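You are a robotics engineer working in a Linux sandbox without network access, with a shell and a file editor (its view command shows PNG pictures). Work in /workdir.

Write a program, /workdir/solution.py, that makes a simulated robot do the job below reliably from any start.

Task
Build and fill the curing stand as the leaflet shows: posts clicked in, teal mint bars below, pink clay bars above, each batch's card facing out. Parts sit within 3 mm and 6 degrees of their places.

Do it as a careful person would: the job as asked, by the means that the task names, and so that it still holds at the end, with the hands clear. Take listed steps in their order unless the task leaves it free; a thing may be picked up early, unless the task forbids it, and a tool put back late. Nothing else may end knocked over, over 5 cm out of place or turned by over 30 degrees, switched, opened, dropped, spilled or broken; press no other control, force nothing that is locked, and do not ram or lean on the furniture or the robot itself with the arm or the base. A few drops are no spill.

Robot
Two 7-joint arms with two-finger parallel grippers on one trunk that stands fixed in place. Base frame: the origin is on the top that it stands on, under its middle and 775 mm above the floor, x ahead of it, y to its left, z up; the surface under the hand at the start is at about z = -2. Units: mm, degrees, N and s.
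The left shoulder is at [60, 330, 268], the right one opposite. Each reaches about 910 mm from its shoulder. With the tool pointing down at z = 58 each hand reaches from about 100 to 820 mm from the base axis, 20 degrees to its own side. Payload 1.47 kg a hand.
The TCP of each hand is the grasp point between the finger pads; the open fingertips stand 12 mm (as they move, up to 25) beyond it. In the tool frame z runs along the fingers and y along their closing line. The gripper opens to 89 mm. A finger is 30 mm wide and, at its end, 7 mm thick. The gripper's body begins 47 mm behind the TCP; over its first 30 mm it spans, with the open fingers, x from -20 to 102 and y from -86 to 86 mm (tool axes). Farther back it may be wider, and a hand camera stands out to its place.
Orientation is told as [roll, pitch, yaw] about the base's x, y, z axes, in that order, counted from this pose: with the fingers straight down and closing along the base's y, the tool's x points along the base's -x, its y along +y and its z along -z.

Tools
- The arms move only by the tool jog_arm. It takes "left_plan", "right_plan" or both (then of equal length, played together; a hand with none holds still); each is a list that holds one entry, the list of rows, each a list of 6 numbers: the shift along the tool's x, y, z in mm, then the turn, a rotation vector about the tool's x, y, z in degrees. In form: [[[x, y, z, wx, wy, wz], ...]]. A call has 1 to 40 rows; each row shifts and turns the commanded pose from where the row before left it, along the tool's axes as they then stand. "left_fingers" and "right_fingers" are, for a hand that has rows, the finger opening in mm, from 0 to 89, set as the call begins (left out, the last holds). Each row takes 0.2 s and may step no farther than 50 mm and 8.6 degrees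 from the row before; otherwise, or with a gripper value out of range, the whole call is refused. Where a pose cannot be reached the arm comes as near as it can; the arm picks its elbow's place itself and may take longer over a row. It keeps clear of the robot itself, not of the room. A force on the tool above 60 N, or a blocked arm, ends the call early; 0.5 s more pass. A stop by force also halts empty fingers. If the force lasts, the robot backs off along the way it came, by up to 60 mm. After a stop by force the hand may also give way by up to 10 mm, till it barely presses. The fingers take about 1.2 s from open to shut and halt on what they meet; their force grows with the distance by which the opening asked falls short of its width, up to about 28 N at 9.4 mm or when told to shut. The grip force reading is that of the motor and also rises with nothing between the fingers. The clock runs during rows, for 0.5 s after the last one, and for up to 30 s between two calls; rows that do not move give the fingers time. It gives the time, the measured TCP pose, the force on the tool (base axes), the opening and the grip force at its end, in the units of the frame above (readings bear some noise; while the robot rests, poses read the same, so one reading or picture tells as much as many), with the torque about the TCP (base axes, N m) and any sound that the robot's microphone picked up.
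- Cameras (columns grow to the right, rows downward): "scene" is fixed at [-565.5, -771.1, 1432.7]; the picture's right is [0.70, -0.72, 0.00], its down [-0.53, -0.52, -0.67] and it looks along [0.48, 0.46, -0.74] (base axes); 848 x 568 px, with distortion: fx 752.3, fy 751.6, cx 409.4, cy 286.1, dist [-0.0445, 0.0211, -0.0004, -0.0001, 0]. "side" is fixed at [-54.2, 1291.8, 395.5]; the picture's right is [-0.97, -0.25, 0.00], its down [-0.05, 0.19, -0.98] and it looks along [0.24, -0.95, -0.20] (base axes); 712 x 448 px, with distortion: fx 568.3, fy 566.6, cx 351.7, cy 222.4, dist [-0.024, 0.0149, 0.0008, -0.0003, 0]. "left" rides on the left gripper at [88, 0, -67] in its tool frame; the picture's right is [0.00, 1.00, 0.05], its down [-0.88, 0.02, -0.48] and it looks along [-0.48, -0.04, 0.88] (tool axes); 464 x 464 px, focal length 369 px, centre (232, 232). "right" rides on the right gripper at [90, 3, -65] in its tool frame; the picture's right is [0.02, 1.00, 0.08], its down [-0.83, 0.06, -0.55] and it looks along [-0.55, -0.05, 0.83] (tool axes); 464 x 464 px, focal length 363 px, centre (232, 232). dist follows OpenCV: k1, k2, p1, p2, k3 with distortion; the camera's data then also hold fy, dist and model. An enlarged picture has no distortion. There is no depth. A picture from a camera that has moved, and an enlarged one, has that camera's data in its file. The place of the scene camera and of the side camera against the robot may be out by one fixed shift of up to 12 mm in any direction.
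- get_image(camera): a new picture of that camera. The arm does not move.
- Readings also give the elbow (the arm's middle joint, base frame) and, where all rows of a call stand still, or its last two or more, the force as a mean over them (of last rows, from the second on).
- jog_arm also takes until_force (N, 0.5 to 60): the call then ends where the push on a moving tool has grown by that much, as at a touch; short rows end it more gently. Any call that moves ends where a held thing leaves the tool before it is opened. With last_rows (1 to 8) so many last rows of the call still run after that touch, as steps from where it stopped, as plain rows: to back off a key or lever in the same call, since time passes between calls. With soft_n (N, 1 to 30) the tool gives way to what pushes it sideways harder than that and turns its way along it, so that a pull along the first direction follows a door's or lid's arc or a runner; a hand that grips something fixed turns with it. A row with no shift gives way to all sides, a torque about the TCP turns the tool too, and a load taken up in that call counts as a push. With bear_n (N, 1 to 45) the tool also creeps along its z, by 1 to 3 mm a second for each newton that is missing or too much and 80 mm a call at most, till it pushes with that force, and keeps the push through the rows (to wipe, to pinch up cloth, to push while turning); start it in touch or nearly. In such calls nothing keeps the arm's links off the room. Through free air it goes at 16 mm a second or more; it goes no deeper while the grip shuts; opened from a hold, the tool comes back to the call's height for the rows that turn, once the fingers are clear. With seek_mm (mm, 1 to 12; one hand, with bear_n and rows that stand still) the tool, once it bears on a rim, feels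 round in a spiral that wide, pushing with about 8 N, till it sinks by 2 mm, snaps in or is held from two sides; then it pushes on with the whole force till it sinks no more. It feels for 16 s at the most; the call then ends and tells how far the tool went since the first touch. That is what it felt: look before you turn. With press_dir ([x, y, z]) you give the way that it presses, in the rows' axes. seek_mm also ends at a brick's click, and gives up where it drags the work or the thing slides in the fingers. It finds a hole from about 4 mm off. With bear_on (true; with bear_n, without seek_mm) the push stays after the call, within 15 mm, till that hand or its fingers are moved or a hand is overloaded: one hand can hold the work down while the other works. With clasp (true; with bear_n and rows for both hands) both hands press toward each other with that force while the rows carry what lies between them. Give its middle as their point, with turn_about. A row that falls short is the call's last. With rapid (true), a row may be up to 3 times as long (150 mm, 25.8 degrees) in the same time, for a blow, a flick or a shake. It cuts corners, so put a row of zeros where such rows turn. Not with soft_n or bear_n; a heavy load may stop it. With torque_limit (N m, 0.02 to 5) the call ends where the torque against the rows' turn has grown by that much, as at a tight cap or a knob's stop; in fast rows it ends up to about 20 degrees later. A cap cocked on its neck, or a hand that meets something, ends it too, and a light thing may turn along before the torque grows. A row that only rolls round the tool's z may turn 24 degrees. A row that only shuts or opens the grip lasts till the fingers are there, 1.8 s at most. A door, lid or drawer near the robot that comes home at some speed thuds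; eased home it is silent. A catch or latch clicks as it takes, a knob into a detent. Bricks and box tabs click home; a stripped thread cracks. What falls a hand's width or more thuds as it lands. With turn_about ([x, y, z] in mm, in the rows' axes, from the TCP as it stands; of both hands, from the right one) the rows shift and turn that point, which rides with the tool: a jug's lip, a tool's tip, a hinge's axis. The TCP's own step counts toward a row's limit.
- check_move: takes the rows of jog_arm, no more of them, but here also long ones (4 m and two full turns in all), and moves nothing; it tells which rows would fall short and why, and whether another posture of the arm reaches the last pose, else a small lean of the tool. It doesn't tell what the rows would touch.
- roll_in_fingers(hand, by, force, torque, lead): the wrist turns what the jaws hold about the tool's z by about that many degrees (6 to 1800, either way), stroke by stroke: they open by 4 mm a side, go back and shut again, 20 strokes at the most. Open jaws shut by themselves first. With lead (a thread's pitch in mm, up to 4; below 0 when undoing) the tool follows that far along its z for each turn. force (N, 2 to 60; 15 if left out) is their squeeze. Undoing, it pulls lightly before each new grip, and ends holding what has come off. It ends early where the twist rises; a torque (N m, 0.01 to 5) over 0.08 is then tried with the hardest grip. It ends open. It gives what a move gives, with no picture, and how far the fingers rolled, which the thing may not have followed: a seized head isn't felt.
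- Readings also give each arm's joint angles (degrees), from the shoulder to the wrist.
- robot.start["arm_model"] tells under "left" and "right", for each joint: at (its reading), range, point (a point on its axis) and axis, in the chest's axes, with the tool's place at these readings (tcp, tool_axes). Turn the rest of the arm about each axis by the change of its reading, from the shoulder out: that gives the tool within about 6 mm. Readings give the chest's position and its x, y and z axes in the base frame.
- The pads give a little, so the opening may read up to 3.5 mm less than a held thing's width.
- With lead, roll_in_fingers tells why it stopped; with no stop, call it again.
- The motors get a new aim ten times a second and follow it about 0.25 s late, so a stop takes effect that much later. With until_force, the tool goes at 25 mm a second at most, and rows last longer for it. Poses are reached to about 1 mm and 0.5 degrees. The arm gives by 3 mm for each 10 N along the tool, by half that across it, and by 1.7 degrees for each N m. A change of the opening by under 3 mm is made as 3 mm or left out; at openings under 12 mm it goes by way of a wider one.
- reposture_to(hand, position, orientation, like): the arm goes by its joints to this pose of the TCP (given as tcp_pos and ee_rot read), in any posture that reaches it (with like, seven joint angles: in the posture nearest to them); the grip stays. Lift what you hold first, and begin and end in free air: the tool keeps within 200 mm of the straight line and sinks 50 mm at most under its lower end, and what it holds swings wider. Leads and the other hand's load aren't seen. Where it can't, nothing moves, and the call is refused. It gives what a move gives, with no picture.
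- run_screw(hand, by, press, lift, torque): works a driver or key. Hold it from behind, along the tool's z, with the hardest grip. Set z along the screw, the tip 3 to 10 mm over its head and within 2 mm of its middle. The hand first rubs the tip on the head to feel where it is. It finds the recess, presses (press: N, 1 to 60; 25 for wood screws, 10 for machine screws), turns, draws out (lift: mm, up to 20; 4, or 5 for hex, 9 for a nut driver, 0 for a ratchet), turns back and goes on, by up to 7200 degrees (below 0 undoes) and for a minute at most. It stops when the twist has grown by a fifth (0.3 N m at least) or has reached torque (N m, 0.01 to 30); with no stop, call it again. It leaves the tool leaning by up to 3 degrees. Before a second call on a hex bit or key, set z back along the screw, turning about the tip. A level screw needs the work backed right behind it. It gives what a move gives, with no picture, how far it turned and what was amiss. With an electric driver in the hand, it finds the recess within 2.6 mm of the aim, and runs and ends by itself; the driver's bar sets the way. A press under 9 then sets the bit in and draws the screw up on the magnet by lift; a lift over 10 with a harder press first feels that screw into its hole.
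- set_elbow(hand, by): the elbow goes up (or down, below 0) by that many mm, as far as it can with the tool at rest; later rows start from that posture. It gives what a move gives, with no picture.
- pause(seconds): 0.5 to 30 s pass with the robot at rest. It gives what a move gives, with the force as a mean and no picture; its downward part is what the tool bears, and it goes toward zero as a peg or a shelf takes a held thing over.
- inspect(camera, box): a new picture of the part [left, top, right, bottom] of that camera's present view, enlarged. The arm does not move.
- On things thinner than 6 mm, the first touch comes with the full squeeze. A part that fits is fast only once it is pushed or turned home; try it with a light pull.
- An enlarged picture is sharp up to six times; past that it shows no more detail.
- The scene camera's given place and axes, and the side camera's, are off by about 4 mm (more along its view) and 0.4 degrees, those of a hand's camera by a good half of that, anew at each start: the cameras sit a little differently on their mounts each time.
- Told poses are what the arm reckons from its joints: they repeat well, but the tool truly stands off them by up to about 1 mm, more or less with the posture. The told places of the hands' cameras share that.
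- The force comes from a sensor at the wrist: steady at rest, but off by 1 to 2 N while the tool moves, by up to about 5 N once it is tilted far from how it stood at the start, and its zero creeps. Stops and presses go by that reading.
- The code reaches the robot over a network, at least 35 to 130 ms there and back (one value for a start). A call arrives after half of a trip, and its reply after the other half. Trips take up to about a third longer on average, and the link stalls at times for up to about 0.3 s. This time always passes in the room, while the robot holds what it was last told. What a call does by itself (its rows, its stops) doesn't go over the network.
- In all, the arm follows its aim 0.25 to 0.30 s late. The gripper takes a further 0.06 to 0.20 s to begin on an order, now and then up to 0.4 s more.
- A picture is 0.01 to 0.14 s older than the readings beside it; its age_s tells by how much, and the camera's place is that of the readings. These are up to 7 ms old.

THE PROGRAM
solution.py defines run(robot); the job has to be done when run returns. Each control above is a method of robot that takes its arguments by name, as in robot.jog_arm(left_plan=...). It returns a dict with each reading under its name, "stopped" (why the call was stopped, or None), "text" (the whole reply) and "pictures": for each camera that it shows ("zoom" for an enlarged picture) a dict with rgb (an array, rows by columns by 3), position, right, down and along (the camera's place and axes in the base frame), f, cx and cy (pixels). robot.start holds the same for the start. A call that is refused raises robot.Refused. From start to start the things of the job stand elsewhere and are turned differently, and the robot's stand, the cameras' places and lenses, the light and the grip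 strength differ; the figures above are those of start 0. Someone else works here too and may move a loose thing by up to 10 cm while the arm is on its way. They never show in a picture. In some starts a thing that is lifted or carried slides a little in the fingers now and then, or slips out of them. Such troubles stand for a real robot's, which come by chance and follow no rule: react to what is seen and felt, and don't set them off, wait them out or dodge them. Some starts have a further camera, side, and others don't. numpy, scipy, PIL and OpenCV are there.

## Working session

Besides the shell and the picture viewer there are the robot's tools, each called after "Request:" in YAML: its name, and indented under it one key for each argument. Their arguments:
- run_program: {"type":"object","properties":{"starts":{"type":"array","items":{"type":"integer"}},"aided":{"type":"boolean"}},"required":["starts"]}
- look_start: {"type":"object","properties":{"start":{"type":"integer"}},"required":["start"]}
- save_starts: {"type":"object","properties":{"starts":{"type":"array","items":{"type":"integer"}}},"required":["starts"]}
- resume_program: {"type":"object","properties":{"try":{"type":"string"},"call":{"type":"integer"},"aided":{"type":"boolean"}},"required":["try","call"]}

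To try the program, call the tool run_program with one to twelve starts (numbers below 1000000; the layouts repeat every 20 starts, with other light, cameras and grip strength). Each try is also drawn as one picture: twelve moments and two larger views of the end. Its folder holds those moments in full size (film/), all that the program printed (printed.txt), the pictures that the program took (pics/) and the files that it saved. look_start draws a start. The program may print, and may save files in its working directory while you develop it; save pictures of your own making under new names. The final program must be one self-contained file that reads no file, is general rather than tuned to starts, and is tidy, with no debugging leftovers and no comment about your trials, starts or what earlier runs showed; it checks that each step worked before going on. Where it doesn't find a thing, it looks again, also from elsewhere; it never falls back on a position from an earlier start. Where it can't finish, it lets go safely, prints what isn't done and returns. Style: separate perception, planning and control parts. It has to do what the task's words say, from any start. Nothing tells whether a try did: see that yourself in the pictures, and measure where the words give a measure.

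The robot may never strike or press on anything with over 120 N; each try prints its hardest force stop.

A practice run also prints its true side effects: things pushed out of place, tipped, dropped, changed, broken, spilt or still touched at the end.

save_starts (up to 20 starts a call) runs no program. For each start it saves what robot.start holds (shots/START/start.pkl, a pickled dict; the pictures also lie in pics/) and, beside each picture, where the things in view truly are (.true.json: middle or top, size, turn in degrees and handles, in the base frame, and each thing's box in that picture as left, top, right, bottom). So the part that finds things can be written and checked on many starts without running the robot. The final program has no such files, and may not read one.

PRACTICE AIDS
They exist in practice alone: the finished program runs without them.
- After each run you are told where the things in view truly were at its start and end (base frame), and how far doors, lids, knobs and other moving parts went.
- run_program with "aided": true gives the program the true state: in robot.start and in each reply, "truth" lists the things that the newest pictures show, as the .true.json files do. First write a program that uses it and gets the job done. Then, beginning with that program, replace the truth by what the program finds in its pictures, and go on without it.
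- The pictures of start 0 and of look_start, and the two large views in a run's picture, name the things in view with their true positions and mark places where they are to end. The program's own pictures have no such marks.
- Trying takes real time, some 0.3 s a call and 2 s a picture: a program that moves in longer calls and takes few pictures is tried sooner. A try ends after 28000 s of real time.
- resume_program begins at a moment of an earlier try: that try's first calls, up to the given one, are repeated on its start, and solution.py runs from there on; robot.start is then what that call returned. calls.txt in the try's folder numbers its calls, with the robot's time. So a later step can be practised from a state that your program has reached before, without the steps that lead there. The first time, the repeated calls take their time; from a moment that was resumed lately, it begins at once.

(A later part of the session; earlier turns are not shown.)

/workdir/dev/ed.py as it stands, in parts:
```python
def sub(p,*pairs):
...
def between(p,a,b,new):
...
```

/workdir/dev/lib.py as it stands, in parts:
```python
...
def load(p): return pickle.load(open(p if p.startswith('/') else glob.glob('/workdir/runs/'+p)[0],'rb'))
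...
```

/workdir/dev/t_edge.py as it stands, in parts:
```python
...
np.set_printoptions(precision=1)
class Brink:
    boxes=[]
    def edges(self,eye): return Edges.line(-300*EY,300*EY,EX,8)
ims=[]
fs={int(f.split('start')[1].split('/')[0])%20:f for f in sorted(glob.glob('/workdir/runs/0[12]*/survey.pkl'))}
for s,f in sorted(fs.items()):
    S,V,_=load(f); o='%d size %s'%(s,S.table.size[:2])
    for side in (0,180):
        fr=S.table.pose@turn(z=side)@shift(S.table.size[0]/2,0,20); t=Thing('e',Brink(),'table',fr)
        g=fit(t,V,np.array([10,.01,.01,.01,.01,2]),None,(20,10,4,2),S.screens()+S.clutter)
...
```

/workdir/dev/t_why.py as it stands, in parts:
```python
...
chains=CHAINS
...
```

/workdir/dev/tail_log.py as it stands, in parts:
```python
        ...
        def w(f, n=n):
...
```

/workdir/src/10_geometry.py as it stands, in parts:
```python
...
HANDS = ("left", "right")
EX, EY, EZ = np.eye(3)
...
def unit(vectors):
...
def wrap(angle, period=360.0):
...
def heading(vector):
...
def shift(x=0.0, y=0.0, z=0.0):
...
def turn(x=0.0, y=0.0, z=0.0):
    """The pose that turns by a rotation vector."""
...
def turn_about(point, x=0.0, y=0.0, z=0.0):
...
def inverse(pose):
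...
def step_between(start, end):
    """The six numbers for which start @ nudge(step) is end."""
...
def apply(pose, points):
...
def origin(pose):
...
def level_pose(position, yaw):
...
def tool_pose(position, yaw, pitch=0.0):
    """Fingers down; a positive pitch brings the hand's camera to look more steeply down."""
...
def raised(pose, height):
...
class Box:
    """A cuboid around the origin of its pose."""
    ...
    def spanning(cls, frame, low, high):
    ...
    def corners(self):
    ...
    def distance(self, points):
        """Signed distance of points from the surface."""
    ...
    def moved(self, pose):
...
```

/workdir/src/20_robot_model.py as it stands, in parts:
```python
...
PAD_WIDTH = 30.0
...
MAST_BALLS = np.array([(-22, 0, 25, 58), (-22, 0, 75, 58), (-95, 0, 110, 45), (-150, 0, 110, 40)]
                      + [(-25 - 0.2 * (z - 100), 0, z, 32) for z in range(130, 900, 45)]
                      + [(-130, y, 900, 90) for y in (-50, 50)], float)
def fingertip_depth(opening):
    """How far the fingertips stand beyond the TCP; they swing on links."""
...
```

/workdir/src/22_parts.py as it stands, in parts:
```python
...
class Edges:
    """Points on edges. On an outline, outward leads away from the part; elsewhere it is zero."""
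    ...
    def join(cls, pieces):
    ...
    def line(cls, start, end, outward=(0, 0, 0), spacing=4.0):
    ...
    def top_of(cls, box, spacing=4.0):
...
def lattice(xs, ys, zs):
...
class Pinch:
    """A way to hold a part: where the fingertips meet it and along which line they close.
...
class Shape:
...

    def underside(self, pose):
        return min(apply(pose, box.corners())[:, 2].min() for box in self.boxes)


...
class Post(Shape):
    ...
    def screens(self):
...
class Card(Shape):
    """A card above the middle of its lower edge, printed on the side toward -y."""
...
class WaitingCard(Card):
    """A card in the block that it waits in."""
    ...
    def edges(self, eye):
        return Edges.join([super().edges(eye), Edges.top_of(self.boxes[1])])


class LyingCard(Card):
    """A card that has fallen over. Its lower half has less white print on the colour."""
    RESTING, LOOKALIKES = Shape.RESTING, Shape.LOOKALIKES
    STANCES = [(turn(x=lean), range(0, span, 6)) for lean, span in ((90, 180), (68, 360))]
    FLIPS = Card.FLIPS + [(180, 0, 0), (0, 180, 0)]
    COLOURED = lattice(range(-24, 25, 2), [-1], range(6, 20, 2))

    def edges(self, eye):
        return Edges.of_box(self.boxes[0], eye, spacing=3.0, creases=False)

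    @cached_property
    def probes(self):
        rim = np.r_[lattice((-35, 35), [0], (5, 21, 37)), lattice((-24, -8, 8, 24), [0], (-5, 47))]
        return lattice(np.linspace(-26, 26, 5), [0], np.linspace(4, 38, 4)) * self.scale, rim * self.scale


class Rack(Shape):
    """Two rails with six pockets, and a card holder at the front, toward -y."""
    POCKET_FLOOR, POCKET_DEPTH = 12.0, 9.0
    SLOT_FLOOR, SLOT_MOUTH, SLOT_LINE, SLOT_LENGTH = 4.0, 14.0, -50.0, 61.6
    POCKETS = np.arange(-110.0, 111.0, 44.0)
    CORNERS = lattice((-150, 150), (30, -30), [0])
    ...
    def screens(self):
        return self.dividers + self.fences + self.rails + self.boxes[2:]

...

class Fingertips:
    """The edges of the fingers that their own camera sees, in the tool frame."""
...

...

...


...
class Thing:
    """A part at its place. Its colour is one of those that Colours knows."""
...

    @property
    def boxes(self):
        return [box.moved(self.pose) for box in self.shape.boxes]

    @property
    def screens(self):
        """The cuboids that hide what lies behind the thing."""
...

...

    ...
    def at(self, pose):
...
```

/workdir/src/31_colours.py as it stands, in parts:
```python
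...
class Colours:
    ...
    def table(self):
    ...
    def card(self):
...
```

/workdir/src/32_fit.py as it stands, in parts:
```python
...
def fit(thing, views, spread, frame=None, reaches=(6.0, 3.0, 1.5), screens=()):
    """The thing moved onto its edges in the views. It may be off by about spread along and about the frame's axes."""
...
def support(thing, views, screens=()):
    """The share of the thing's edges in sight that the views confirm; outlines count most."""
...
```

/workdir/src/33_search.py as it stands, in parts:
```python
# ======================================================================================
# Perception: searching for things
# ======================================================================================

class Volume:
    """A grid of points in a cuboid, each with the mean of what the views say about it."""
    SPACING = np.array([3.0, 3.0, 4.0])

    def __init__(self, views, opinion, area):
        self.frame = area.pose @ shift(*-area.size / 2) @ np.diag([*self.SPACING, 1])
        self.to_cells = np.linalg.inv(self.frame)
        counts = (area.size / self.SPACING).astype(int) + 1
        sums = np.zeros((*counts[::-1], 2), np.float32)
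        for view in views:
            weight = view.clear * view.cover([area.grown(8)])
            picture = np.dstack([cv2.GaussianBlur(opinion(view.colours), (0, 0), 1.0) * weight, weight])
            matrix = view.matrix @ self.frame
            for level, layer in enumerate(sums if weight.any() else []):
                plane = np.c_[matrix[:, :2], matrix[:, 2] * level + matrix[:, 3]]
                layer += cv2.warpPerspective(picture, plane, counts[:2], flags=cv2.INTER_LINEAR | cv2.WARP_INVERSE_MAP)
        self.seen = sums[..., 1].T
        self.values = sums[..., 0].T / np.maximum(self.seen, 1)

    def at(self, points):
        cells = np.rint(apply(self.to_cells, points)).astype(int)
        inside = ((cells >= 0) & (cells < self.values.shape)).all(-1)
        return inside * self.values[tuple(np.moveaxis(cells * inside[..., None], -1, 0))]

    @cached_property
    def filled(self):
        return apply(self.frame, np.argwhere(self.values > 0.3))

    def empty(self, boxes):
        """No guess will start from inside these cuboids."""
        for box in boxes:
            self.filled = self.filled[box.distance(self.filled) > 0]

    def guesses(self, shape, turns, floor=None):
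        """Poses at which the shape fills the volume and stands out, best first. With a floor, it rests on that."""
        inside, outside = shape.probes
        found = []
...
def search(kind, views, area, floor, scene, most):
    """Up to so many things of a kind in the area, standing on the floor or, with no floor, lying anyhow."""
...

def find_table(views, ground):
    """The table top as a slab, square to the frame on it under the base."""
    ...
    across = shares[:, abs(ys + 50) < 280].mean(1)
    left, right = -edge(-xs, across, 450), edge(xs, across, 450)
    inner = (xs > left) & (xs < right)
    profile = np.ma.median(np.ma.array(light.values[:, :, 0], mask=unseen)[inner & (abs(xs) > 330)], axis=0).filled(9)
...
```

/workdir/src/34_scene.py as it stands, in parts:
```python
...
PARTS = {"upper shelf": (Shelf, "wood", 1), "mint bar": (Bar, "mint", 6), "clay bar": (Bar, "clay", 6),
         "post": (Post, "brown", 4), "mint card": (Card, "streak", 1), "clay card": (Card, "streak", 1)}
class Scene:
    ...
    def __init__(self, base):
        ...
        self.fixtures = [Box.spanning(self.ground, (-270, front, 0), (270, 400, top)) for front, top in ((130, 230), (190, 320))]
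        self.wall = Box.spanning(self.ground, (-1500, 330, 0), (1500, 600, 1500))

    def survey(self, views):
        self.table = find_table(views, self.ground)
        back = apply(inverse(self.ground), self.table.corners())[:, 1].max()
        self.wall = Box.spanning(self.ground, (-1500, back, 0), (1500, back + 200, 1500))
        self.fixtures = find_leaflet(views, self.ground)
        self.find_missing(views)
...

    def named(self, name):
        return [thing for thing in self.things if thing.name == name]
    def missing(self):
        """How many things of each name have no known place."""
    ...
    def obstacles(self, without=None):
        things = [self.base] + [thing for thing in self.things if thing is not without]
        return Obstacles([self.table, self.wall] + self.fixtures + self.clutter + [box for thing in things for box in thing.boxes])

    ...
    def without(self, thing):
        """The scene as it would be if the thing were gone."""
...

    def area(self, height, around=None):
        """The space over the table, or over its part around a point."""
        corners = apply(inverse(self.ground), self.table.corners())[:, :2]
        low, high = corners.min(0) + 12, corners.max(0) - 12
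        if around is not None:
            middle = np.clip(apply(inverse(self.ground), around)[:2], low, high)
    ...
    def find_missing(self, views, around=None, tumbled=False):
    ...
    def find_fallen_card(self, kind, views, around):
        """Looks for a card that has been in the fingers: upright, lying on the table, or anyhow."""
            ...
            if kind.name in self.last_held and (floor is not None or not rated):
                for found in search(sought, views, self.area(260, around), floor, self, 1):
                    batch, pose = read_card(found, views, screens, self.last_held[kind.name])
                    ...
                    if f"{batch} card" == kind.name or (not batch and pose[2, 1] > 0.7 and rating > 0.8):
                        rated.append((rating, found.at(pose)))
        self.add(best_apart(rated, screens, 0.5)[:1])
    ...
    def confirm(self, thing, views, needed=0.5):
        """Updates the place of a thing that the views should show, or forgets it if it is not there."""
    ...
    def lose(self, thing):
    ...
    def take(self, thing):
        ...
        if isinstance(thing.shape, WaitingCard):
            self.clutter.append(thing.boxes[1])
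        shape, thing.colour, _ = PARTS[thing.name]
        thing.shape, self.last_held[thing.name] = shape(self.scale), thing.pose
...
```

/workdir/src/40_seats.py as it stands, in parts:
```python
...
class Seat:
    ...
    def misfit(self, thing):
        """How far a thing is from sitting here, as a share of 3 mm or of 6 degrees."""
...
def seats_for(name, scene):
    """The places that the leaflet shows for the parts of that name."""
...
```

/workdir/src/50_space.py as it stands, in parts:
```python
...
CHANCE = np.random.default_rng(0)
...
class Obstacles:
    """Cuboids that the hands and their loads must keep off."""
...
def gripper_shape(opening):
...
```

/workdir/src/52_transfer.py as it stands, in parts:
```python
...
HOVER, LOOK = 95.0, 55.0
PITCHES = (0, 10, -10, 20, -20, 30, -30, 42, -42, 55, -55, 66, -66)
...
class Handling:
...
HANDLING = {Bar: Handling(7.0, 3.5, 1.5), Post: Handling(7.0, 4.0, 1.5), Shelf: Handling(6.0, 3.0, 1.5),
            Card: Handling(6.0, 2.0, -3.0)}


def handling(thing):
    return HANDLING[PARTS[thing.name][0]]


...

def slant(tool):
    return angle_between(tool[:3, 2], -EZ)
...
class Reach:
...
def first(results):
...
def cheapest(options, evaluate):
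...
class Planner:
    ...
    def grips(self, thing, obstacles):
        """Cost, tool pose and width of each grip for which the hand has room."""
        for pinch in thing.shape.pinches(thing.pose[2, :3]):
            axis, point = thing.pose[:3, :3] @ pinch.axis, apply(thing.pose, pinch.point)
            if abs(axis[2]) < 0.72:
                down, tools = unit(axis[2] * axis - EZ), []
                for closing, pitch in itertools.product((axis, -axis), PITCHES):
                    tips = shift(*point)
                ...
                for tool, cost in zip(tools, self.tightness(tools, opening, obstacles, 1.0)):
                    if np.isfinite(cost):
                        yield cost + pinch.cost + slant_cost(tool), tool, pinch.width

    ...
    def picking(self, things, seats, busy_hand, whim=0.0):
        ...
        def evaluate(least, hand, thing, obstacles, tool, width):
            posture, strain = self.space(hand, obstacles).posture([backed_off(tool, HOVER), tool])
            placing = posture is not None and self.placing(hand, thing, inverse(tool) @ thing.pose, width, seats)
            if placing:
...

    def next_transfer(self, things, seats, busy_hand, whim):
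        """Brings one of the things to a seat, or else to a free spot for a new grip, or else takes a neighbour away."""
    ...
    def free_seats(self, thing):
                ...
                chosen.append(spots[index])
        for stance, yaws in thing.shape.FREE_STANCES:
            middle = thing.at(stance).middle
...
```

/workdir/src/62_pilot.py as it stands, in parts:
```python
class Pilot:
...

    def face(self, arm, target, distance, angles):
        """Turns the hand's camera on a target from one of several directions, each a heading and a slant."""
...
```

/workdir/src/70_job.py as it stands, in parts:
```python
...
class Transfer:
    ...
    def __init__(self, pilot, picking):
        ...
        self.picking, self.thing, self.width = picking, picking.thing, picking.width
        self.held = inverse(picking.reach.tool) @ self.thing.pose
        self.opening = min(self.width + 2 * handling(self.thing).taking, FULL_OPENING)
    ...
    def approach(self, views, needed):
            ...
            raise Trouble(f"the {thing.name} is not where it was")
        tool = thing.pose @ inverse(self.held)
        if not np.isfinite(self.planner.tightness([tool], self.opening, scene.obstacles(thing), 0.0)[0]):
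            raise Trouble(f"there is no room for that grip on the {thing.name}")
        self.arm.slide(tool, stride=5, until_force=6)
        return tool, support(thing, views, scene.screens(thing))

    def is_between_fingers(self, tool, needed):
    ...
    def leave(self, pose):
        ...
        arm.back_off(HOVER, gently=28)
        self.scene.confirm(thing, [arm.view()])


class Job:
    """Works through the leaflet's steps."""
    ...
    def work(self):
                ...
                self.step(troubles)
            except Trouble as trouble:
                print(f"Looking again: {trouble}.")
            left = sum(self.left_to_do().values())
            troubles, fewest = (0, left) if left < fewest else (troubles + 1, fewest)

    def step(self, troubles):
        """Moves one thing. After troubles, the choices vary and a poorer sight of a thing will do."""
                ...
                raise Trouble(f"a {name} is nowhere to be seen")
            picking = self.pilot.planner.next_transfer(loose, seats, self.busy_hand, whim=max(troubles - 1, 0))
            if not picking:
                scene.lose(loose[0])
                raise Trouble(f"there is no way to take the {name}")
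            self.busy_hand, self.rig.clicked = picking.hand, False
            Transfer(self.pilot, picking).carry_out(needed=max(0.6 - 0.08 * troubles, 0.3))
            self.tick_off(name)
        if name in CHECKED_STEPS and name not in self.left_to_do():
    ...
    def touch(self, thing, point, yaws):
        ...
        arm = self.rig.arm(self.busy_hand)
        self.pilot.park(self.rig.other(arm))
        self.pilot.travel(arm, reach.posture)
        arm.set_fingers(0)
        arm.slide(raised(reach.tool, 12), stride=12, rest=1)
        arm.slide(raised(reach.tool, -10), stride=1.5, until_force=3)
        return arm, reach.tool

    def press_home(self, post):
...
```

View /workdir/v/a.png

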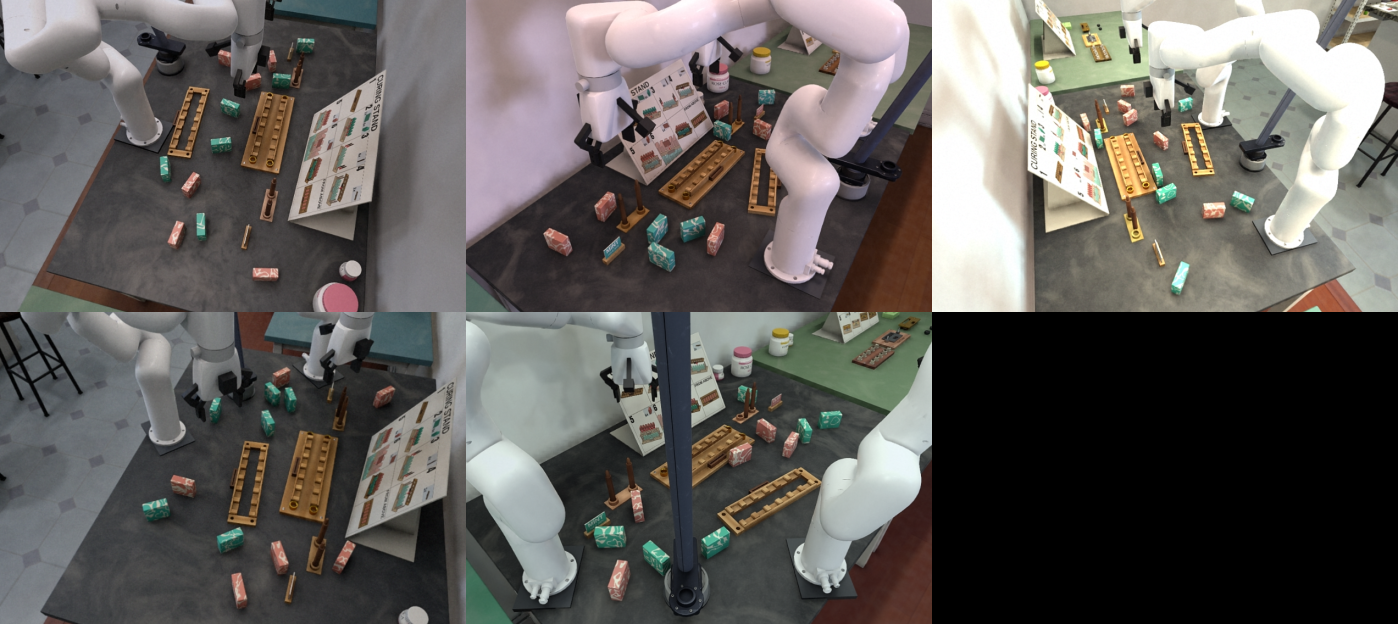

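```bash
cd /workdir && python3 - <<'E'
exec(open('dev/ed.py').read())
# ---- parts
sub('22_parts.py','''    def underside(self, pose):''','''    def lifted(self, pose):
        """The pose that a part at this one has once the fingers have shut on it."""
        return pose

    def underside(self, pose):''',
'''    @property
    def middle(self):''','''    @property
    def lifted(self):
        return self.shape.lifted(self.pose)

    @property
    def middle(self):''',
'''        return Edges.join([super().edges(eye), Edges.top_of(self.boxes[1])])
''','''        return Edges.join([super().edges(eye), Edges.top_of(self.boxes[1])])

    @cached_property
    def block_walls(self):
        return [self.box((-36, side * 1.8, -4), (36, side * 8, 10)) for side in (1, -1)]
''',
'''    COLOURED = lattice(range(-24, 25, 2), [-1], range(6, 20, 2))
''','''    COLOURED = lattice(range(-24, 25, 2), [-1], range(6, 20, 2))
    OVERHANG, RISE, BITE = 12.5, 48.0, 11.0
''',
'''spacing=3.0, creases=False)

    @cached_property
    def probes(self):
        rim''','''spacing=3.0, creases=False)

    def lifted(self, pose):
        """One finger raises the upper edge, and the lower edge slides back a little."""
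        flat = level_pose(origin(pose), heading(pose[:3, 0])) @ turn(x=90 * np.sign(pose[2, 1]))
        return flat @ shift(z=-6) @ turn(x=-self.RISE * np.sign(pose[2, 1]))

    def pinches(self, up):
        yield Pinch((self.HEIGHT * self.scale[2] - self.BITE) * EZ, EY, self.boxes[0].size[1], 0.0)

    @cached_property
    def probes(self):
        rim''',
'''        return self.dividers + self.fences + self.rails + self.boxes[2:]''',
'''        holder = [self.box((-36, self.SLOT_LINE + side * 1.8, 0), (36, self.SLOT_LINE + side * 8, 14)) for side in (1, -1)]
        return self.dividers + self.fences + self.rails + holder + self.boxes[3:]''',
'''class Fingertips:''','''class Brink:
    """An edge of the table top, with x leading off it."""
    boxes = []

    def edges(self, eye):
        return Edges.line(-300 * EY, 300 * EY, EX, 8.0)


class Fingertips:''')
# ---- search
sub('33_search.py','''    left, right = -edge(-xs, across, 450), edge(xs, across, 450)
''','''    left, right = (side * measure_brink(views, ground @ turn(z=90 - 90 * side), edge(side * xs, across, 450)) for side in (-1, 1))
''','''def find_table(''','''def measure_brink(views, frame, roughly):
    """How far the table top reaches along the x of a frame on it."""
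    brink = Thing("brink", Brink(), "table", frame @ shift(x=roughly))
    return step_between(frame, fit(brink, views, np.array([10, 0.01, 0.01, 0.01, 0.01, 0.01]), None, (16, 8, 4, 2)).pose)[0]


def find_table(''')
# ---- scene
sub('34_scene.py','''        self.wall = Box.spanning(self.ground, (-1500, 330, 0), (1500, 600, 1500))
''','''        self.surroundings = [Box.spanning(self.ground, (-1500, 330, 0), (1500, 600, 1500))]
''','''        back = apply(inverse(self.ground), self.table.corners())[:, 1].max()
        self.wall = Box.spanning(self.ground, (-1500, back, 0), (1500, back + 200, 1500))
''','''        (left, _), (right, back) = self.extent
        self.surroundings = [Box.spanning(self.ground, (-1500, back, 0), (1500, back + 200, 1500))]
        self.surroundings += [Box.spanning(self.ground, (edge + np.sign(edge) * gap, -900, -100), (3 * edge, back, top))
                              for edge in (left, right) for gap, top in ((35, -22), (270, 160))]
''','''    def named(self, name):''','''    @property
    def extent(self):
        """The table's near left and far right corners in the ground frame."""
        return apply(inverse(self.ground), self.table.corners())[[0, -1], :2]

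    def named(self, name):''',
'''        return Obstacles([self.table, self.wall] + self.fixtures + self.clutter + [box for thing in things for box in thing.boxes])''',
'''        return Obstacles([self.table] + self.surroundings + self.fixtures + self.clutter
                         + [box for thing in things for box in thing.boxes])''',
'''        corners = apply(inverse(self.ground), self.table.corners())[:, :2]
        low, high = corners.min(0) + 12, corners.max(0) - 12
''','''        low, high = self.extent + [[-rim], [rim]]
''','def area(self, height, around=None):','def area(self, height, around=None, rim=-12):',
'''search(sought, views, self.area(260, around), floor''','''search(sought, views, self.area(260, around, 25), floor''',
'''                        rated.append((rating, found.at(pose)))''','''                        rated.append((rating, (lying if abs(pose[2, 1]) > 0.7 else kind).at(pose)))''',
'''            self.clutter.append(thing.boxes[1])
''','''            self.fixtures += [box.moved(thing.pose) for box in thing.shape.block_walls]
''')
# ---- planner
sub('52_transfer.py','''def handling(thing):
    return HANDLING[PARTS[thing.name][0]]
''','''def handling(thing):
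    return HANDLING[type(thing.shape)]
''','''            Card: Handling(6.0, 2.0, -3.0)}''','''            Card: Handling(6.0, 2.0, -3.0), WaitingCard: Handling(6.0, 2.0, -3.0), LyingCard: Handling(15.0, 2.0, -3.0)}''',
'''def slant(tool):''','''def scoop(card, tool):
    """The poses on the way to a grip on a card that overhangs: beside its edge, under it, and up past the table's edge."""
    outward, rise = unit(card.pose[:3, 2] * [1, 1, 0]), np.radians(LyingCard.RISE)
    gap = card.boxes[0].size[1] / 2 + handling(card).taking
    lower_tip = apply(tool, [0, -np.sign(tool[2, 1]) * gap, fingertip_depth(2 * gap)])
    edge = apply(card.pose, Card.HEIGHT * card.shape.scale * EZ) - EZ
    spots = [(3.5 + up / np.tan(rise), up) for up in (12, -11)] + [(2 - 11 / np.tan(rise), 3)]
    return [shift(*edge + out * outward + up * EZ - lower_tip) @ tool for out, up in spots]


def slant(tool):''',
'''        for pinch in thing.shape.pinches(thing.pose[2, :3]):
            axis, point = thing.pose[:3, :3] @ pinch.axis, apply(thing.pose, pinch.point)
''','''        pose, lying = thing.lifted, isinstance(thing.shape, LyingCard)
        for pinch in thing.shape.pinches(pose[2, :3]):
            axis, point = pose[:3, :3] @ pinch.axis, apply(pose, pinch.point)
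''','''itertools.product((axis, -axis), PITCHES):''','''itertools.product((axis, -axis), [0] if lying else PITCHES):''',
'''                    if np.isfinite(cost):
                        yield''','''                    if np.isfinite(cost) and not (lying and obstacles.gaps(scoop(thing, tool), gripper_shape(opening)).min() < 1):
                        yield''',
'''inverse(tool) @ thing.pose, width, seats)''','''inverse(tool) @ thing.lifted, width, seats)''')
between('52_transfer.py','    def next_transfer(','        for stance, yaws in thing.shape.FREE','''    def next_move(self, things, seats, busy_hand, whim):
        """A picking or a stroke that helps to bring one of the things to a seat, or None.

        A thing that cannot be taken there is moved to a free spot for a new grip, or else drawn out into the open.
        For either, a neighbour may have to go first.
        """
        def aside(thing):
            return first(self.picking([thing], free, busy_hand, whim) for free in self.free_seats(thing))

        def by_gripping():
            return self.picking(things, seats, busy_hand, whim) or first(map(aside, things))

        def by_drawing():
            return first(StrokePlanner(self, thing, seats).best(busy_hand, whim) for thing in things)

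        def making_room(other, way):
            with self.scene.without(other):
                helps = way()
            return helps and aside(other)

        distances = {other: min(np.linalg.norm((other.position - thing.position)[:2]) for thing in things)
                     for other in self.scene.things if other not in self.scene.seated + things and other.shape.FREE_STANCES}
        neighbours = [other for other in sorted(distances, key=distances.get) if distances[other] < 200]
        return first(way() or first(making_room(other, way) for other in neighbours) for way in (by_gripping, by_drawing))

    def room_at(self, spots, without=None):
        """For spots on the table, the distance to the nearest thing or foot of the robot."""
        feet = np.array([chain.shoulder[:2] for chain in self.chains.values()] + [MAST_BALLS[0, :2]])
        others = Obstacles([box for box in self.scene.obstacles(without).boxes if box is not self.scene.table])
        return np.c_[others.distances(spots + 10 * EZ), np.linalg.norm(spots[:, None, :2] - feet, axis=2) - [110, 110, 90]].min(1)

    def free_spots(self, thing):
        """Some spots on the table where a thing can rest free, if possible in easy reach."""
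        scene, shoulders = self.scene, np.array([chain.shoulder for chain in self.chains.values()])
        spots = apply(scene.ground, lattice(range(-600, 601, 25), range(-500, 201, 25), [0]))
        spots = spots[scene.area(200).distance(spots + 100 * EZ) < -60]
        room, reaches = self.room_at(spots), np.linalg.norm((spots[:, None] - shoulders)[..., :2], axis=2)
        costs = (np.maximum(abs(reaches - 460) - 180, 0).sum(1) / 100 + np.maximum(120 - room, 0) / 25
                 + np.linalg.norm(spots - thing.position, axis=1) / 1000)
        chosen = []
        for index in np.argsort(costs):
            if room[index] > 70 and len(chosen) < 8 and all(np.linalg.norm(spots[index] - spot) > 70 for spot in chosen):
                chosen.append(spots[index])
        return chosen

    def free_seats(self, thing):
        """Places for a thing on free spots; one list for each stance."""
        scene, chosen = self.scene, self.free_spots(thing)
''')
open('src/54_stroke.py','w').write('''# ======================================================================================
# Planning: drawing a part to where it can be gripped
# ======================================================================================

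@dataclass(eq=False)
class Stroke:
    """The fingertips press on a thing and draw it to its goal, while the tool goes from its reach to the end."""
    hand: str
    thing: Thing
    opening: float
    reach: Reach
    end: np.ndarray
    goal: np.ndarray


class StrokePlanner:
    """Finds a straight stroke toward a free spot or, for a card, toward a place where it overhangs the table's edge."""
    CELL = 15.0

    def __init__(self, planner, thing, seats):
        self.planner, self.scene, self.thing = planner, planner.scene, thing
        self.obstacles = self.scene.obstacles(thing)
        if isinstance(thing.shape, Card):
            self.goals = [(card.middle, heading(card.pose[:3, 0])) for card in self.overhanging(seats)]
        else:
            self.goals = [(spot, heading(thing.pose[:3, 0])) for spot in planner.free_spots(thing)]

    def overhanging(self, seats):
        """The card at those places along the table's sides from which it can be taken to a seat."""
        scene, thing = self.scene, self.thing
        flat = (shift(LyingCard.OVERHANG - Card.HEIGHT * scene.scale[2], 0, 1) @ turn(y=90)
                @ turn(z=-90 * np.sign(thing.pose[2, 1])))
        cards = [Thing(thing.name, LyingCard(scene.scale), "card", scene.ground @ level_pose((x, y, 0), heading((x, 0))) @ flat)
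                 for x in scene.extent[:, 0] for y in range(-300, 151, 50)]
        with scene.without(thing):
            return [card for card in cards if self.planner.room_at(card.middle[None])[0] > 40
                    and self.planner.picking([card], seats, None)]

    def way_lengths(self, points):
        """How far it is from each point to a goal, with narrow ways counting more."""
        low, high = self.scene.extent
        xs, ys = (np.arange(start, end + self.CELL, self.CELL) for start, end in zip(low, high))
        spots = apply(self.scene.ground, lattice(xs, ys, [0]))
        tolls = self.CELL * np.interp(self.planner.room_at(spots, self.thing), [15, 30, 50], [12, 2, 1]).reshape(len(xs), -1)
        lengths = np.min([np.linalg.norm(spots - spot, axis=1) for spot, _ in self.goals], 0).reshape(tolls.shape)
        lengths[lengths > 2 * self.CELL] = 1e6
        for _ in xs:
            lengths = np.minimum(lengths, ndimage.minimum_filter(lengths, 3) + tolls)
        cells = (apply(inverse(self.scene.ground), points)[:, :2] - low) / self.CELL
        return ndimage.map_coordinates(lengths, cells.T, order=1, mode="nearest")

    def moves(self):
        """Level ways for the thing, each with a turn and the angle that is then still to be turned."""
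        thing, yaw = self.thing, heading(self.thing.pose[:3, 0])
        if isinstance(thing.shape, Post):
            ways = apply(turn(z=heading(thing.pose[:3, 2])), lattice(np.arange(-240, 241, 40), (-12, 0, 12), [0]))
        else:
            ways = [apply(turn(z=angle), length * EX) for angle in range(0, 360, 15) for length in (0, 25, 50, 100, 170, 260)]
        inner = self.scene.area(600, rim=-45)
        ways = [way for way in np.unique(ways, axis=0) if inner.distance(thing.middle + way + 20 * EZ) < 0]
        if isinstance(thing.shape, LyingCard):
            ways += [(spot - thing.middle) * [1, 1, 0] for spot, _ in self.goals if np.linalg.norm(spot - thing.middle) < 130]
        for way in ways:
            _, wanted = min(self.goals, key=lambda goal: np.linalg.norm(goal[0] - thing.middle - way))
            angle = wrap(wanted - yaw)
            for turned in {np.clip(angle, -most, most) for most in (0, 45, 100)}:
                if inner.distance(thing.middle + way + 20 * EZ) < 0 or (turned == angle and abs(angle) < 45):
                    yield way, turned, abs(angle - turned)

    def drawn(self, pose, way, angle):
        """The poses along a stroke for what starts at this one."""
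        return [shift(*share * way) @ turn_about(self.thing.middle, z=share * angle) @ pose for share in np.linspace(0, 1, 11)]

    def is_free(self, way, angle):
        """Whether the thing runs into nothing that it does not already touch."""
        gaps = self.obstacles.gaps(self.drawn(raised(self.thing.pose, 4), way, angle), self.thing.shape.boxes)
        return gaps.min() > min(gaps[0] - 1, 2)

    def touches(self, opening):
        """Cost and tool pose of each way to set both fingertips on the thing, in line with its length."""
        thing, box = self.thing, self.thing.boxes[0]
        length = box.pose[:3, np.argmax(box.size * (1 - abs(box.pose[2, :3])))]
        top = thing.middle + np.min(box.size / 2 / np.maximum(abs(box.pose[2, :3]), 0.01)) * EZ
        for turned, pitch in itertools.product((90, -90), PITCHES[:9]):
            tip = shift(np.sign(pitch) * PAD_WIDTH / 2, 0, -fingertip_depth(opening))
            tool = tool_pose(top, heading(length) + turned, pitch) @ tip
            cost = self.planner.tightness([raised(tool, 6)], opening, self.obstacles, 0.0)[0] + abs(pitch) / 8
            if np.isfinite(cost):
                yield cost, tool

    def best(self, busy_hand, whim):
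        thing, planner, opening = self.thing, self.planner, 28.0
        moves = [move for move in self.moves() if self.is_free(*move[:2])] if self.goals else []
        if not moves:
            return None
        now, *then = self.way_lengths(thing.middle + np.array([np.zeros(3)] + [move[0] for move in moves]))
        gains = [(now - length) / 30 + abs(turned) / 25 + 3 * (length < self.CELL and not rest)
                 for length, (_, turned, rest) in zip(then, moves)]
        options = [(max(gains) - gain + cost + planner.stretch(hand, tool) + 0.6 * (hand != busy_hand) + whim * CHANCE.random(),
                    (hand, tool, way, angle))
                   for (cost, tool), (gain, (way, angle, _)), hand
                   in itertools.product(self.touches(opening), zip(gains, moves), HANDS) if gain > 0.3]

        def evaluate(least, hand, tool, way, angle):
            # A post rolls sideways under the fingers, and only half as far as they go.
            rolled = (way - way @ thing.pose[:3, 2] * thing.pose[:3, 2]) * [1, 1, 0] * isinstance(thing.shape, Post)
            tools = self.drawn(tool, way + rolled, angle)
            tightness = planner.tightness([raised(pose, 6) for pose in tools], opening, self.obstacles, 0.0).max()
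            if not np.isfinite(tightness + planner.stretch(hand, tools[-1])):
                return None
            poses = [raised(tool, HOVER), *tools[::2], raised(tools[-1], HOVER)]
            posture, strain = planner.space(hand, self.obstacles).posture(poses)
            stroke = Stroke(hand, thing, opening, Reach(tool, posture, strain), tools[-1], self.drawn(thing.pose, way, angle)[-1])
            return least + tightness / 2 + strain, stroke

        return cheapest(options, evaluate)


''')
# ---- job
sub('70_job.py','''inverse(picking.reach.tool) @ self.thing.pose''','''inverse(picking.reach.tool) @ self.thing.lifted''',
'''        tool = thing.pose @ inverse(self.held)
''','''        tool = thing.lifted @ inverse(self.held)
''','''        self.arm.slide(tool, stride=5, until_force=6)
        return tool, support(thing, views, scene.screens(thing))
''','''        self.lower(tool)
        return tool, support(thing, views, scene.screens(thing))

    def lower(self, tool):
        self.arm.slide(tool, stride=5, until_force=6)
''','''class Job:''','''class Scooping(Transfer):
    """Takes a card that overhangs the table by its faces: one finger passes under the edge and raises it."""

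    def side_views(self):
        return [self.arm.view()] if self.pilot.face(self.arm, self.thing.middle, 270, FROM_ABOVE) else []

    def lower(self, tool):
        arm, (beside, *onward) = self.arm, scoop(self.thing, tool)
        if not arm.slide(beside, stride=8, until_force=6)["stopped"]:
            arm.jog(arm.rows_through(onward + [tool], 2), until_force=5)

    def is_between_fingers(self, tool, needed):
        return True


def draw(pilot, stroke):
    """Sets the fingertips on a thing and draws it over the table."""
    arm, thing, tool = pilot.rig.arm(stroke.hand), stroke.thing, stroke.reach.tool
    if pilot.touch(arm, stroke.reach, stroke.opening):
        end = raised(stroke.end, height_over(arm, tool))
        arm.jog([arm.STILL] * 3 + arm.rows_through([end], 8, 3), bear_n=4)
        thing.pose = stroke.goal
    arm.back_off(HOVER, gently=14)
    pilot.scene.last_held[thing.name] = thing.pose
    pilot.scene.confirm(thing, [arm.view()], 0.6)


class Job:''',
'''            picking = self.pilot.planner.next_transfer(loose, seats, self.busy_hand, whim=max(troubles - 1, 0))
            if not picking:
                scene.lose(loose[0])
                raise Trouble(f"there is no way to take the {name}")
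            self.busy_hand, self.rig.clicked = picking.hand, False
            Transfer(self.pilot, picking).carry_out(needed=max(0.6 - 0.08 * troubles, 0.3))
''','''            move = self.pilot.planner.next_move(loose, seats, self.busy_hand, whim=max(troubles - 1, 0))
            if not move:
                scene.lose(loose[0])
                raise Trouble(f"there is no way to take the {name}")
            self.busy_hand, self.rig.clicked = move.hand, False
            if isinstance(move, Stroke):
                draw(self.pilot, move)
            else:
                transfer = Scooping if isinstance(move.thing.shape, LyingCard) else Transfer
                transfer(self.pilot, move).carry_out(needed=max(0.6 - 0.08 * troubles, 0.3))
''',
'''            except Trouble as trouble:
                print(f"Looking again: {trouble}.")
            left = sum(self.left_to_do().values())
            troubles, fewest = (0, left) if left < fewest else (troubles + 1, fewest)
''','''            except Trouble as trouble:
                print(f"Looking again: {trouble}.")
                troubles += 0.5
            left = sum(self.left_to_do().values())
            troubles, fewest = (0, left) if left < fewest else (troubles + 0.5, fewest)
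''',
'''        self.pilot.park(self.rig.other(arm))
        self.pilot.travel(arm, reach.posture)
        arm.set_fingers(0)
        arm.slide(raised(reach.tool, 12), stride=12, rest=1)
        arm.slide(raised(reach.tool, -10), stride=1.5, until_force=3)
        return arm, reach.tool
''','''        self.pilot.touch(arm, reach, 0)
        return arm, reach.tool
''',
'''        self.scene.confirm(thing, [arm.view()])


class Scooping''','''        # A post in its socket is checked by touch, when it is pressed home.
        if not any(isinstance(thing.shape, Post) and seat.misfit(thing) < 1 for seat in seats_for(thing.name, self.scene)):
            self.scene.confirm(thing, [arm.view()])


class Scooping''')
sub('62_pilot.py','''    def face(self''','''    def touch(self, arm, reach, opening):
        """Lowers the fingertips at the end of a reach and tells whether they met something there."""
        self.park(self.rig.other(arm))
        self.travel(arm, reach.posture)
        arm.set_fingers(opening)
        arm.slide(raised(reach.tool, 25), stride=12, rest=1)
        return bool(arm.slide(raised(reach.tool, -10), stride=1.5, until_force=3)["stopped"])

    def face(self''')
E
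sed -i 's/next_transfer/next_move/' dev/*.py
cat >> dev/lib.py <<'E'
def upgrade(S,V=None):
    if not hasattr(S,'surroundings'):
        S.last_held={}; lo,hi=S.extent; S.table=Box.spanning(S.ground,(lo[0]+2.7,lo[1],-40),(hi[0]-2.7,hi[1],0)); (left,_),(right,back)=S.extent
        S.surroundings=[S.wall]+[Box.spanning(S.ground,(e+np.sign(e)*g,-900,-100),(3*e,back,t)) for e in (left,right) for g,t in ((35,-22),(270,160))]
        for b in [b for b in S.clutter if b.size[0]>3*b.size[1] and b.size[2]<20]:
            S.clutter.remove(b); S.fixtures+=[w.moved(b.pose@shift(z=-3*S.scale[2])) for w in WaitingCard(S.scale).block_walls]
        for n in S.missing():
            if 'card' in n: S.last_held[n]=S.base.pose
    return S
E
cat > dev/t_stroke.py <<'E'
exec(open('/workdir/dev/lib.py').read())
np.set_printoptions(precision=0)
def sim(S,t,seats):
    P=Planner(S,CHAINS,{h:[] for h in HANDS}); o=''
    for i in range(9):
        t0=time.time(); m=P.next_move([t],seats,'left',0); dt=time.time()-t0
        if not m: o+=' NONE %.0fs'%dt; break
        if isinstance(m,Stroke):
            o+=' | %s %s %d sl%d %.0fs'%(m.hand[0],(t.at(m.goal).middle-t.middle)[:2],wrap(heading(m.goal[:3,0])-heading(t.pose[:3,0])),slant(m.reach.tool),dt); t.pose=m.goal
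        else:
            q=P.placing(m.hand,m.thing,inverse(m.reach.tool)@m.thing.lifted,m.width,m.seats); m.thing.pose=q.goal
            o+=' | take %s %s sl%d>%d %.1f %.0fs'%(m.thing.name,m.hand[0],slant(m.reach.tool),slant(q.reach.tool),m.cost,dt)
            if q.seat.rack: break
    return o
if __name__=='__main__':
  S,V,a=load('024_start20/s073.pkl'); upgrade(S); S.find_missing(V,a); S.find_missing(V,a,True)
  t=min(S.things,key=lambda t:np.linalg.norm(t.position-[502,-28,7])); print(sim(S,t,seats_for('post',S)))
  for f in sorted(glob.glob('/workdir/runs/025_*/d0*.pkl')):
    S,V,p,tt=load(f); upgrade(S)
    for k,x in tt.items():
        if 'card' in k:
            S.find_fallen_card(Thing(k,Card(S.scale),'streak'),V,p)
            print(f[18:-4],x['tilt'],S.named(k) and sim(S,S.named(k)[0],seats_for('mint card',S)),flush=True)
E
timeout 550 python3 dev/t_stroke.py
```

```text
 NONE 1s
start0/d0124 108  | l [-6. 24.] 0 sl9 1s | l [  0. 100.] 0 sl9 1s | l [-35.  35.] -98 sl0 1s | l [66. 33.] 0 sl0 1s | l [0. 0.] 0 sl0 1s | l [0. 0.] 0 sl0 1s | l [0. 0.] 0 sl0 1s | l [0. 0.] 0 sl0 1s | l [0. 0.] 0 sl0 1s
start0/d0153 111  | r [  85. -147.] 89 sl0 1s | r [-77. -49.] 0 sl0 1s | r [0. 0.] 0 sl0 1s | r [0. 0.] 0 sl0 1s | r [0. 0.] 0 sl0 1s | r [0. 0.] 0 sl0 1s | r [0. 0.] 0 sl0 1s | r [0. 0.] 0 sl0 1s | r [0. 0.] 0 sl0 1s
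start13/d0126 12  | take mint card r sl20>10 5.5 0s
start13/d0154 6  | take clay card r sl5>7 2.7 0s
start16/d0135 14  | take post l sl0>0 1.1 2s | take mint card r sl14>0 3.2 0s
start16/d0163 90  | r [ 71. -71.] -45 sl29 1s | r [-130. -225.] -45 sl29 0s | r [-260.    0.] 0 sl19 0s | r [-184.  184.] 0 sl0 0s | r [-71.  71.] 0 sl19 1s | r [ 0. 25.] 0 sl19 4s | r [-50.  87.] 0 sl42 4s | r [-25.  43.] 0 sl42 4s | l [-87.  50.] 0 sl19 3s
start18/d0125 116  | l [ 44. 164.] -90 sl9 1s | l [49. 75.] 0 sl0 0s | l [0. 0.] 0 sl0 0s | l [0. 0.] 0 sl0 0s | l [0. 0.] 0 sl0 0s | l [0. 0.] 0 sl0 0s | l [0. 0.] 0 sl0 0s | l [0. 0.] 0 sl0 0s | l [0. 0.] 0 sl0 0s
start18/d0154 1  | take clay card r sl0>0 1.1 0s
start3/d0126 29  | take mint card l sl30>0 4.0 0s
start3/d0156 90  | r [-130.  225.] -92 sl0 1s | r [-18. -18.] 0 sl0 1s | r [-22. -12.] 0 sl0 1s | r [-12.  22.] 0 sl9 1s | l [-22.  12.] 0 sl9 1s | take mint bar r sl0>0 2.6 2s | l [  0. 170.] 0 sl9 1s | l [-25.   0.] 0 sl0 1s | take mint bar l sl0>0 1.1 2s
start5/d0126 90  | l [  0. 170.] 0 sl0 1s | l [251. -67.] 86 sl0 0s | l [  0. -25.] 0 sl0 1s | l [ -6. -24.] 0 sl0 1s | l [ 22. -12.] 0 sl19 1s | l [ -6. -24.] 0 sl19 1s | l [25.  0.] 0 sl19 0s NONE 1s
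start5/d0156 110  | r [   0. -170.] -45 sl0 1s | r [  9. -43.] -36 sl0 1s | r [0. 0.] 0 sl0 0s | r [0. 0.] 0 sl0 0s | r [0. 0.] 0 sl0 0s | r [0. 0.] 0 sl0 0s | r [0. 0.] 0 sl0 0s | r [0. 0.] 0 sl0 0s | r [0. 0.] 0 sl0 0s
start9/d0126 118  | l [-147.   85.] 90 sl9 1s | l [  0. 100.] 0 sl0 1s | l [82. 61.] 0 sl0 0s | l [ 0. -0.] 0 sl0 0s | l [0. 0.] 0 sl0 0s | l [0. 0.] 0 sl0 0s | l [0. 0.] 0 sl0 0s | l [0. 0.] 0 sl0 0s | l [0. 0.] 0 sl0 0s
start9/d0156 90  | r [ 0. 25.] 0 sl0 1s | r [ 0. 25.] 45 sl0 1s | r [ 6. 24.] 24 sl0 1s | take clay bar r sl0>0 1.4 2s | r [-120.  120.] 0 sl0 1s | r [ 0. 50.] 0 sl0 1s | l [-100.    0.] 0 sl0 0s | l [-35.  35.] 0 sl9 1s | take clay bar l sl0>0 1.2 2s
```

```bash
cd /workdir && cat > /tmp/a.py <<'E'
__name__='x'; exec(open('/workdir/dev/t_stroke.py').read())
S,V,a=load('024_start20/s073.pkl'); upgrade(S); S.find_missing(V,a); S.find_missing(V,a,True)
t=min(S.things,key=lambda t:np.linalg.norm(t.position-[502,-28,7])); P=Planner(S,CHAINS,{h:[] for h in HANDS}); sp=StrokePlanner(P,t,seats_for('post',S))
print(len(sp.goals),[(round(c,1),round(slant(x))) for c,x in sp.touches(28)],[(round(c,1),round(slant(x))) for c,x in sp.touches(0)],[m[0][:2] for m in sp.moves() if sp.is_free(*m[:2])])
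print(apply(inverse(S.ground),[t.position,t.middle]),apply(inverse(S.ground),S.fixtures[0].corners())[[0,1,4,5]],[apply(inverse(S.ground),p.position) for p in S.named('post')])
fs={int(f.split('start')[1].split('/')[0])%20:f for f in sorted(glob.glob('/workdir/runs/0[12]*/state00*.pkl')+glob.glob('/workdir/runs/0[12]*/state010*.pkl'))}
for s,f in sorted(fs.items()):
    S=upgrade(load(f)['scene']); P=Planner(S,CHAINS,{h:[] for h in HANDS}); t=S.named('mint card')[0]; t.pose=t.pose@turn(x=90); t.shape=LyingCard(S.scale)
    sp=StrokePlanner(P,t,seats_for('mint card',S)); g=[apply(inverse(S.ground),x[0]) for x in sp.goals]
    print(s,S.extent.ravel(),[apply(inverse(S.ground),c.shoulder)[:2] for c in CHAINS.values()],'L',[round(x[1]) for x in g if x[0]<0],'R',[round(x[1]) for x in g if x[0]>0])
E
python3 /tmp/a.py | sed 's/array//g'
```

```text
8 [] [] [([ -52., -235.]), ([ -45., -195.]), ([ -40., -237.]), ([ -38., -156.]), ([ -33., -197.]), ([ -32., -116.]), ([ -28., -239.]), ([ -27., -158.]), ([-25., -77.]), ([ -21., -199.]), ([ -20., -118.]), ([-18., -37.]), ([ -15., -160.]), ([-13., -79.]), ([-12.,   2.]), ([  -8., -120.]), ([ -7., -39.]), ([-5., 41.]), ([ -1., -81.]), ([0., 0.]), ([ 1., 81.])]
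[[ 73. 116.   8.]
 [123. 110.   8.]] [[-281.  114.    1.]
 [-284.  282.  280.]
 [ 146.  122.    1.]
 [ 143.  289.  280.]] [([-135.,   27.,  117.]), ([136., -27., 117.]), ([135.,  26., 117.]), ([ 73., 116.,   8.])]
0 [-570. -519.  570.  354.] [([-263., -344.]), ([ 397., -310.])] L [-300, -250, -200, -150, -100, -50, 0, 50, 100] R [-300, -250, -200, -150, -100, -50, 0, 50, 100, 150]
1 [-657. -498.  657.  342.] [([-290., -395.]), ([ 369., -372.])] L [-300, -250, -200, -150, -100, -50] R [-300, -250, -200, -150, -100, -50, 0, 50, 100]
2 [-621. -558.  618.  378.] [([-317., -416.]), ([ 342., -457.])] L [-300, -250, -200, -150, -100, -50, 0, 50] R [-300, -250, -200, -150, -100, -50, 0]
3 [-624. -519.  624.  351.] [([-543., -363.]), ([ 114., -424.])] L [-200, -150, -100, -50, 0, 50, 100, 150] R []
4 [-597. -480.  594.  324.] [([-150., -354.]), ([ 508., -302.])] L [-300, -250, -200] R [-150, -100, -50, 0, 50, 100, 150]
5 [-600. -498.  603.  339.] [([-123., -360.]), ([ 536., -332.])] L [] R [-150, -100, -50, 0, 50, 100, 150]
6 [-612. -522.  612.  354.] [([-265., -319.]), ([ 395., -321.])] L [-300, -250, -200, -150, -100, -50, 0, 50] R [-300, -250, -200, -150, -100, -50, 0, 50, 100, 150]
7 [-675. -573.  678.  381.] [([-294., -439.]), ([ 366., -446.])] L [-300, -250, -200, -150, -100] R [-300, -250, -200, -150, -100, -50, 0]
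8 [-645. -516.  645.  351.] [([-315., -386.]), ([ 345., -390.])] L [-300, -250, -200, -150, -100, -50, 0] R [-300, -250, -200, -150, -100, -50, 0, 50]
9 [-672. -558.  675.  378.] [([-495., -417.]), ([ 163., -472.])] L [-300, -250, -200, -150, -100, -50, 0, 50, 100, 150] R []
10 [-675. -750.  675.  405.] [([-368., -404.]), ([ 288., -472.])] L [-300, -250, -200, -150, -100, -50, 0, 50] R [-300, -250, -200, -150]
11 [-678. -519.  675.  357.] [([-163., -391.]), ([ 496., -429.])] L [] R [-300, -250, -200, -150, -100, -50, 0, 50, 100, 150]
12 [-606. -489.  606.  336.] [([-357., -419.]), ([ 299., -344.])] L [-300, -250, -200, -150, -100, -50, 0, 50, 100] R [-300, -250, -200, -150, -100, -50, 0, 50, 100]
13 [-606. -750.  606.  306.] [([-525.,  -52.]), ([ -43., -503.])] L [-300, -250, -200, 100, 150] R []
14 [-579. -480.  579.  327.] [([-180., -353.]), ([ 480., -336.])] L [-300, -250, -200, -150, -100, -50] R [-200, -150, -100, -50, 0, 50, 100, 150]
15 [-654. -750.  657.  390.] [([-282., -449.]), ([ 374., -383.])] L [-300, -250, -200, -150, -100] R [-300, -250, -200, -150, -100, -50, 0, 50, 100]
16 [-660. -546.  660.  369.] [([-581.,  -23.]), ([-111., -486.])] L [-300, -250, -200, 150] R []
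17 [-648. -543.  648.  372.] [([-189., -441.]), ([ 468., -385.])] L [] R [-300, -250, -200, -150, -100, -50, 0, 50, 100, 150]
18 [-654. -750.  651.  411.] [([-440., -388.]), ([ 216., -460.])] L [-300, -250, -200, -150, -100, -50, 0, 50, 100, 150] R [-300, -250]
19 [-648. -555.  648.  378.] [([-573., -380.]), ([  84., -451.])] L [-200, -150, -100, -50, 0, 50, 100, 150] R []
```

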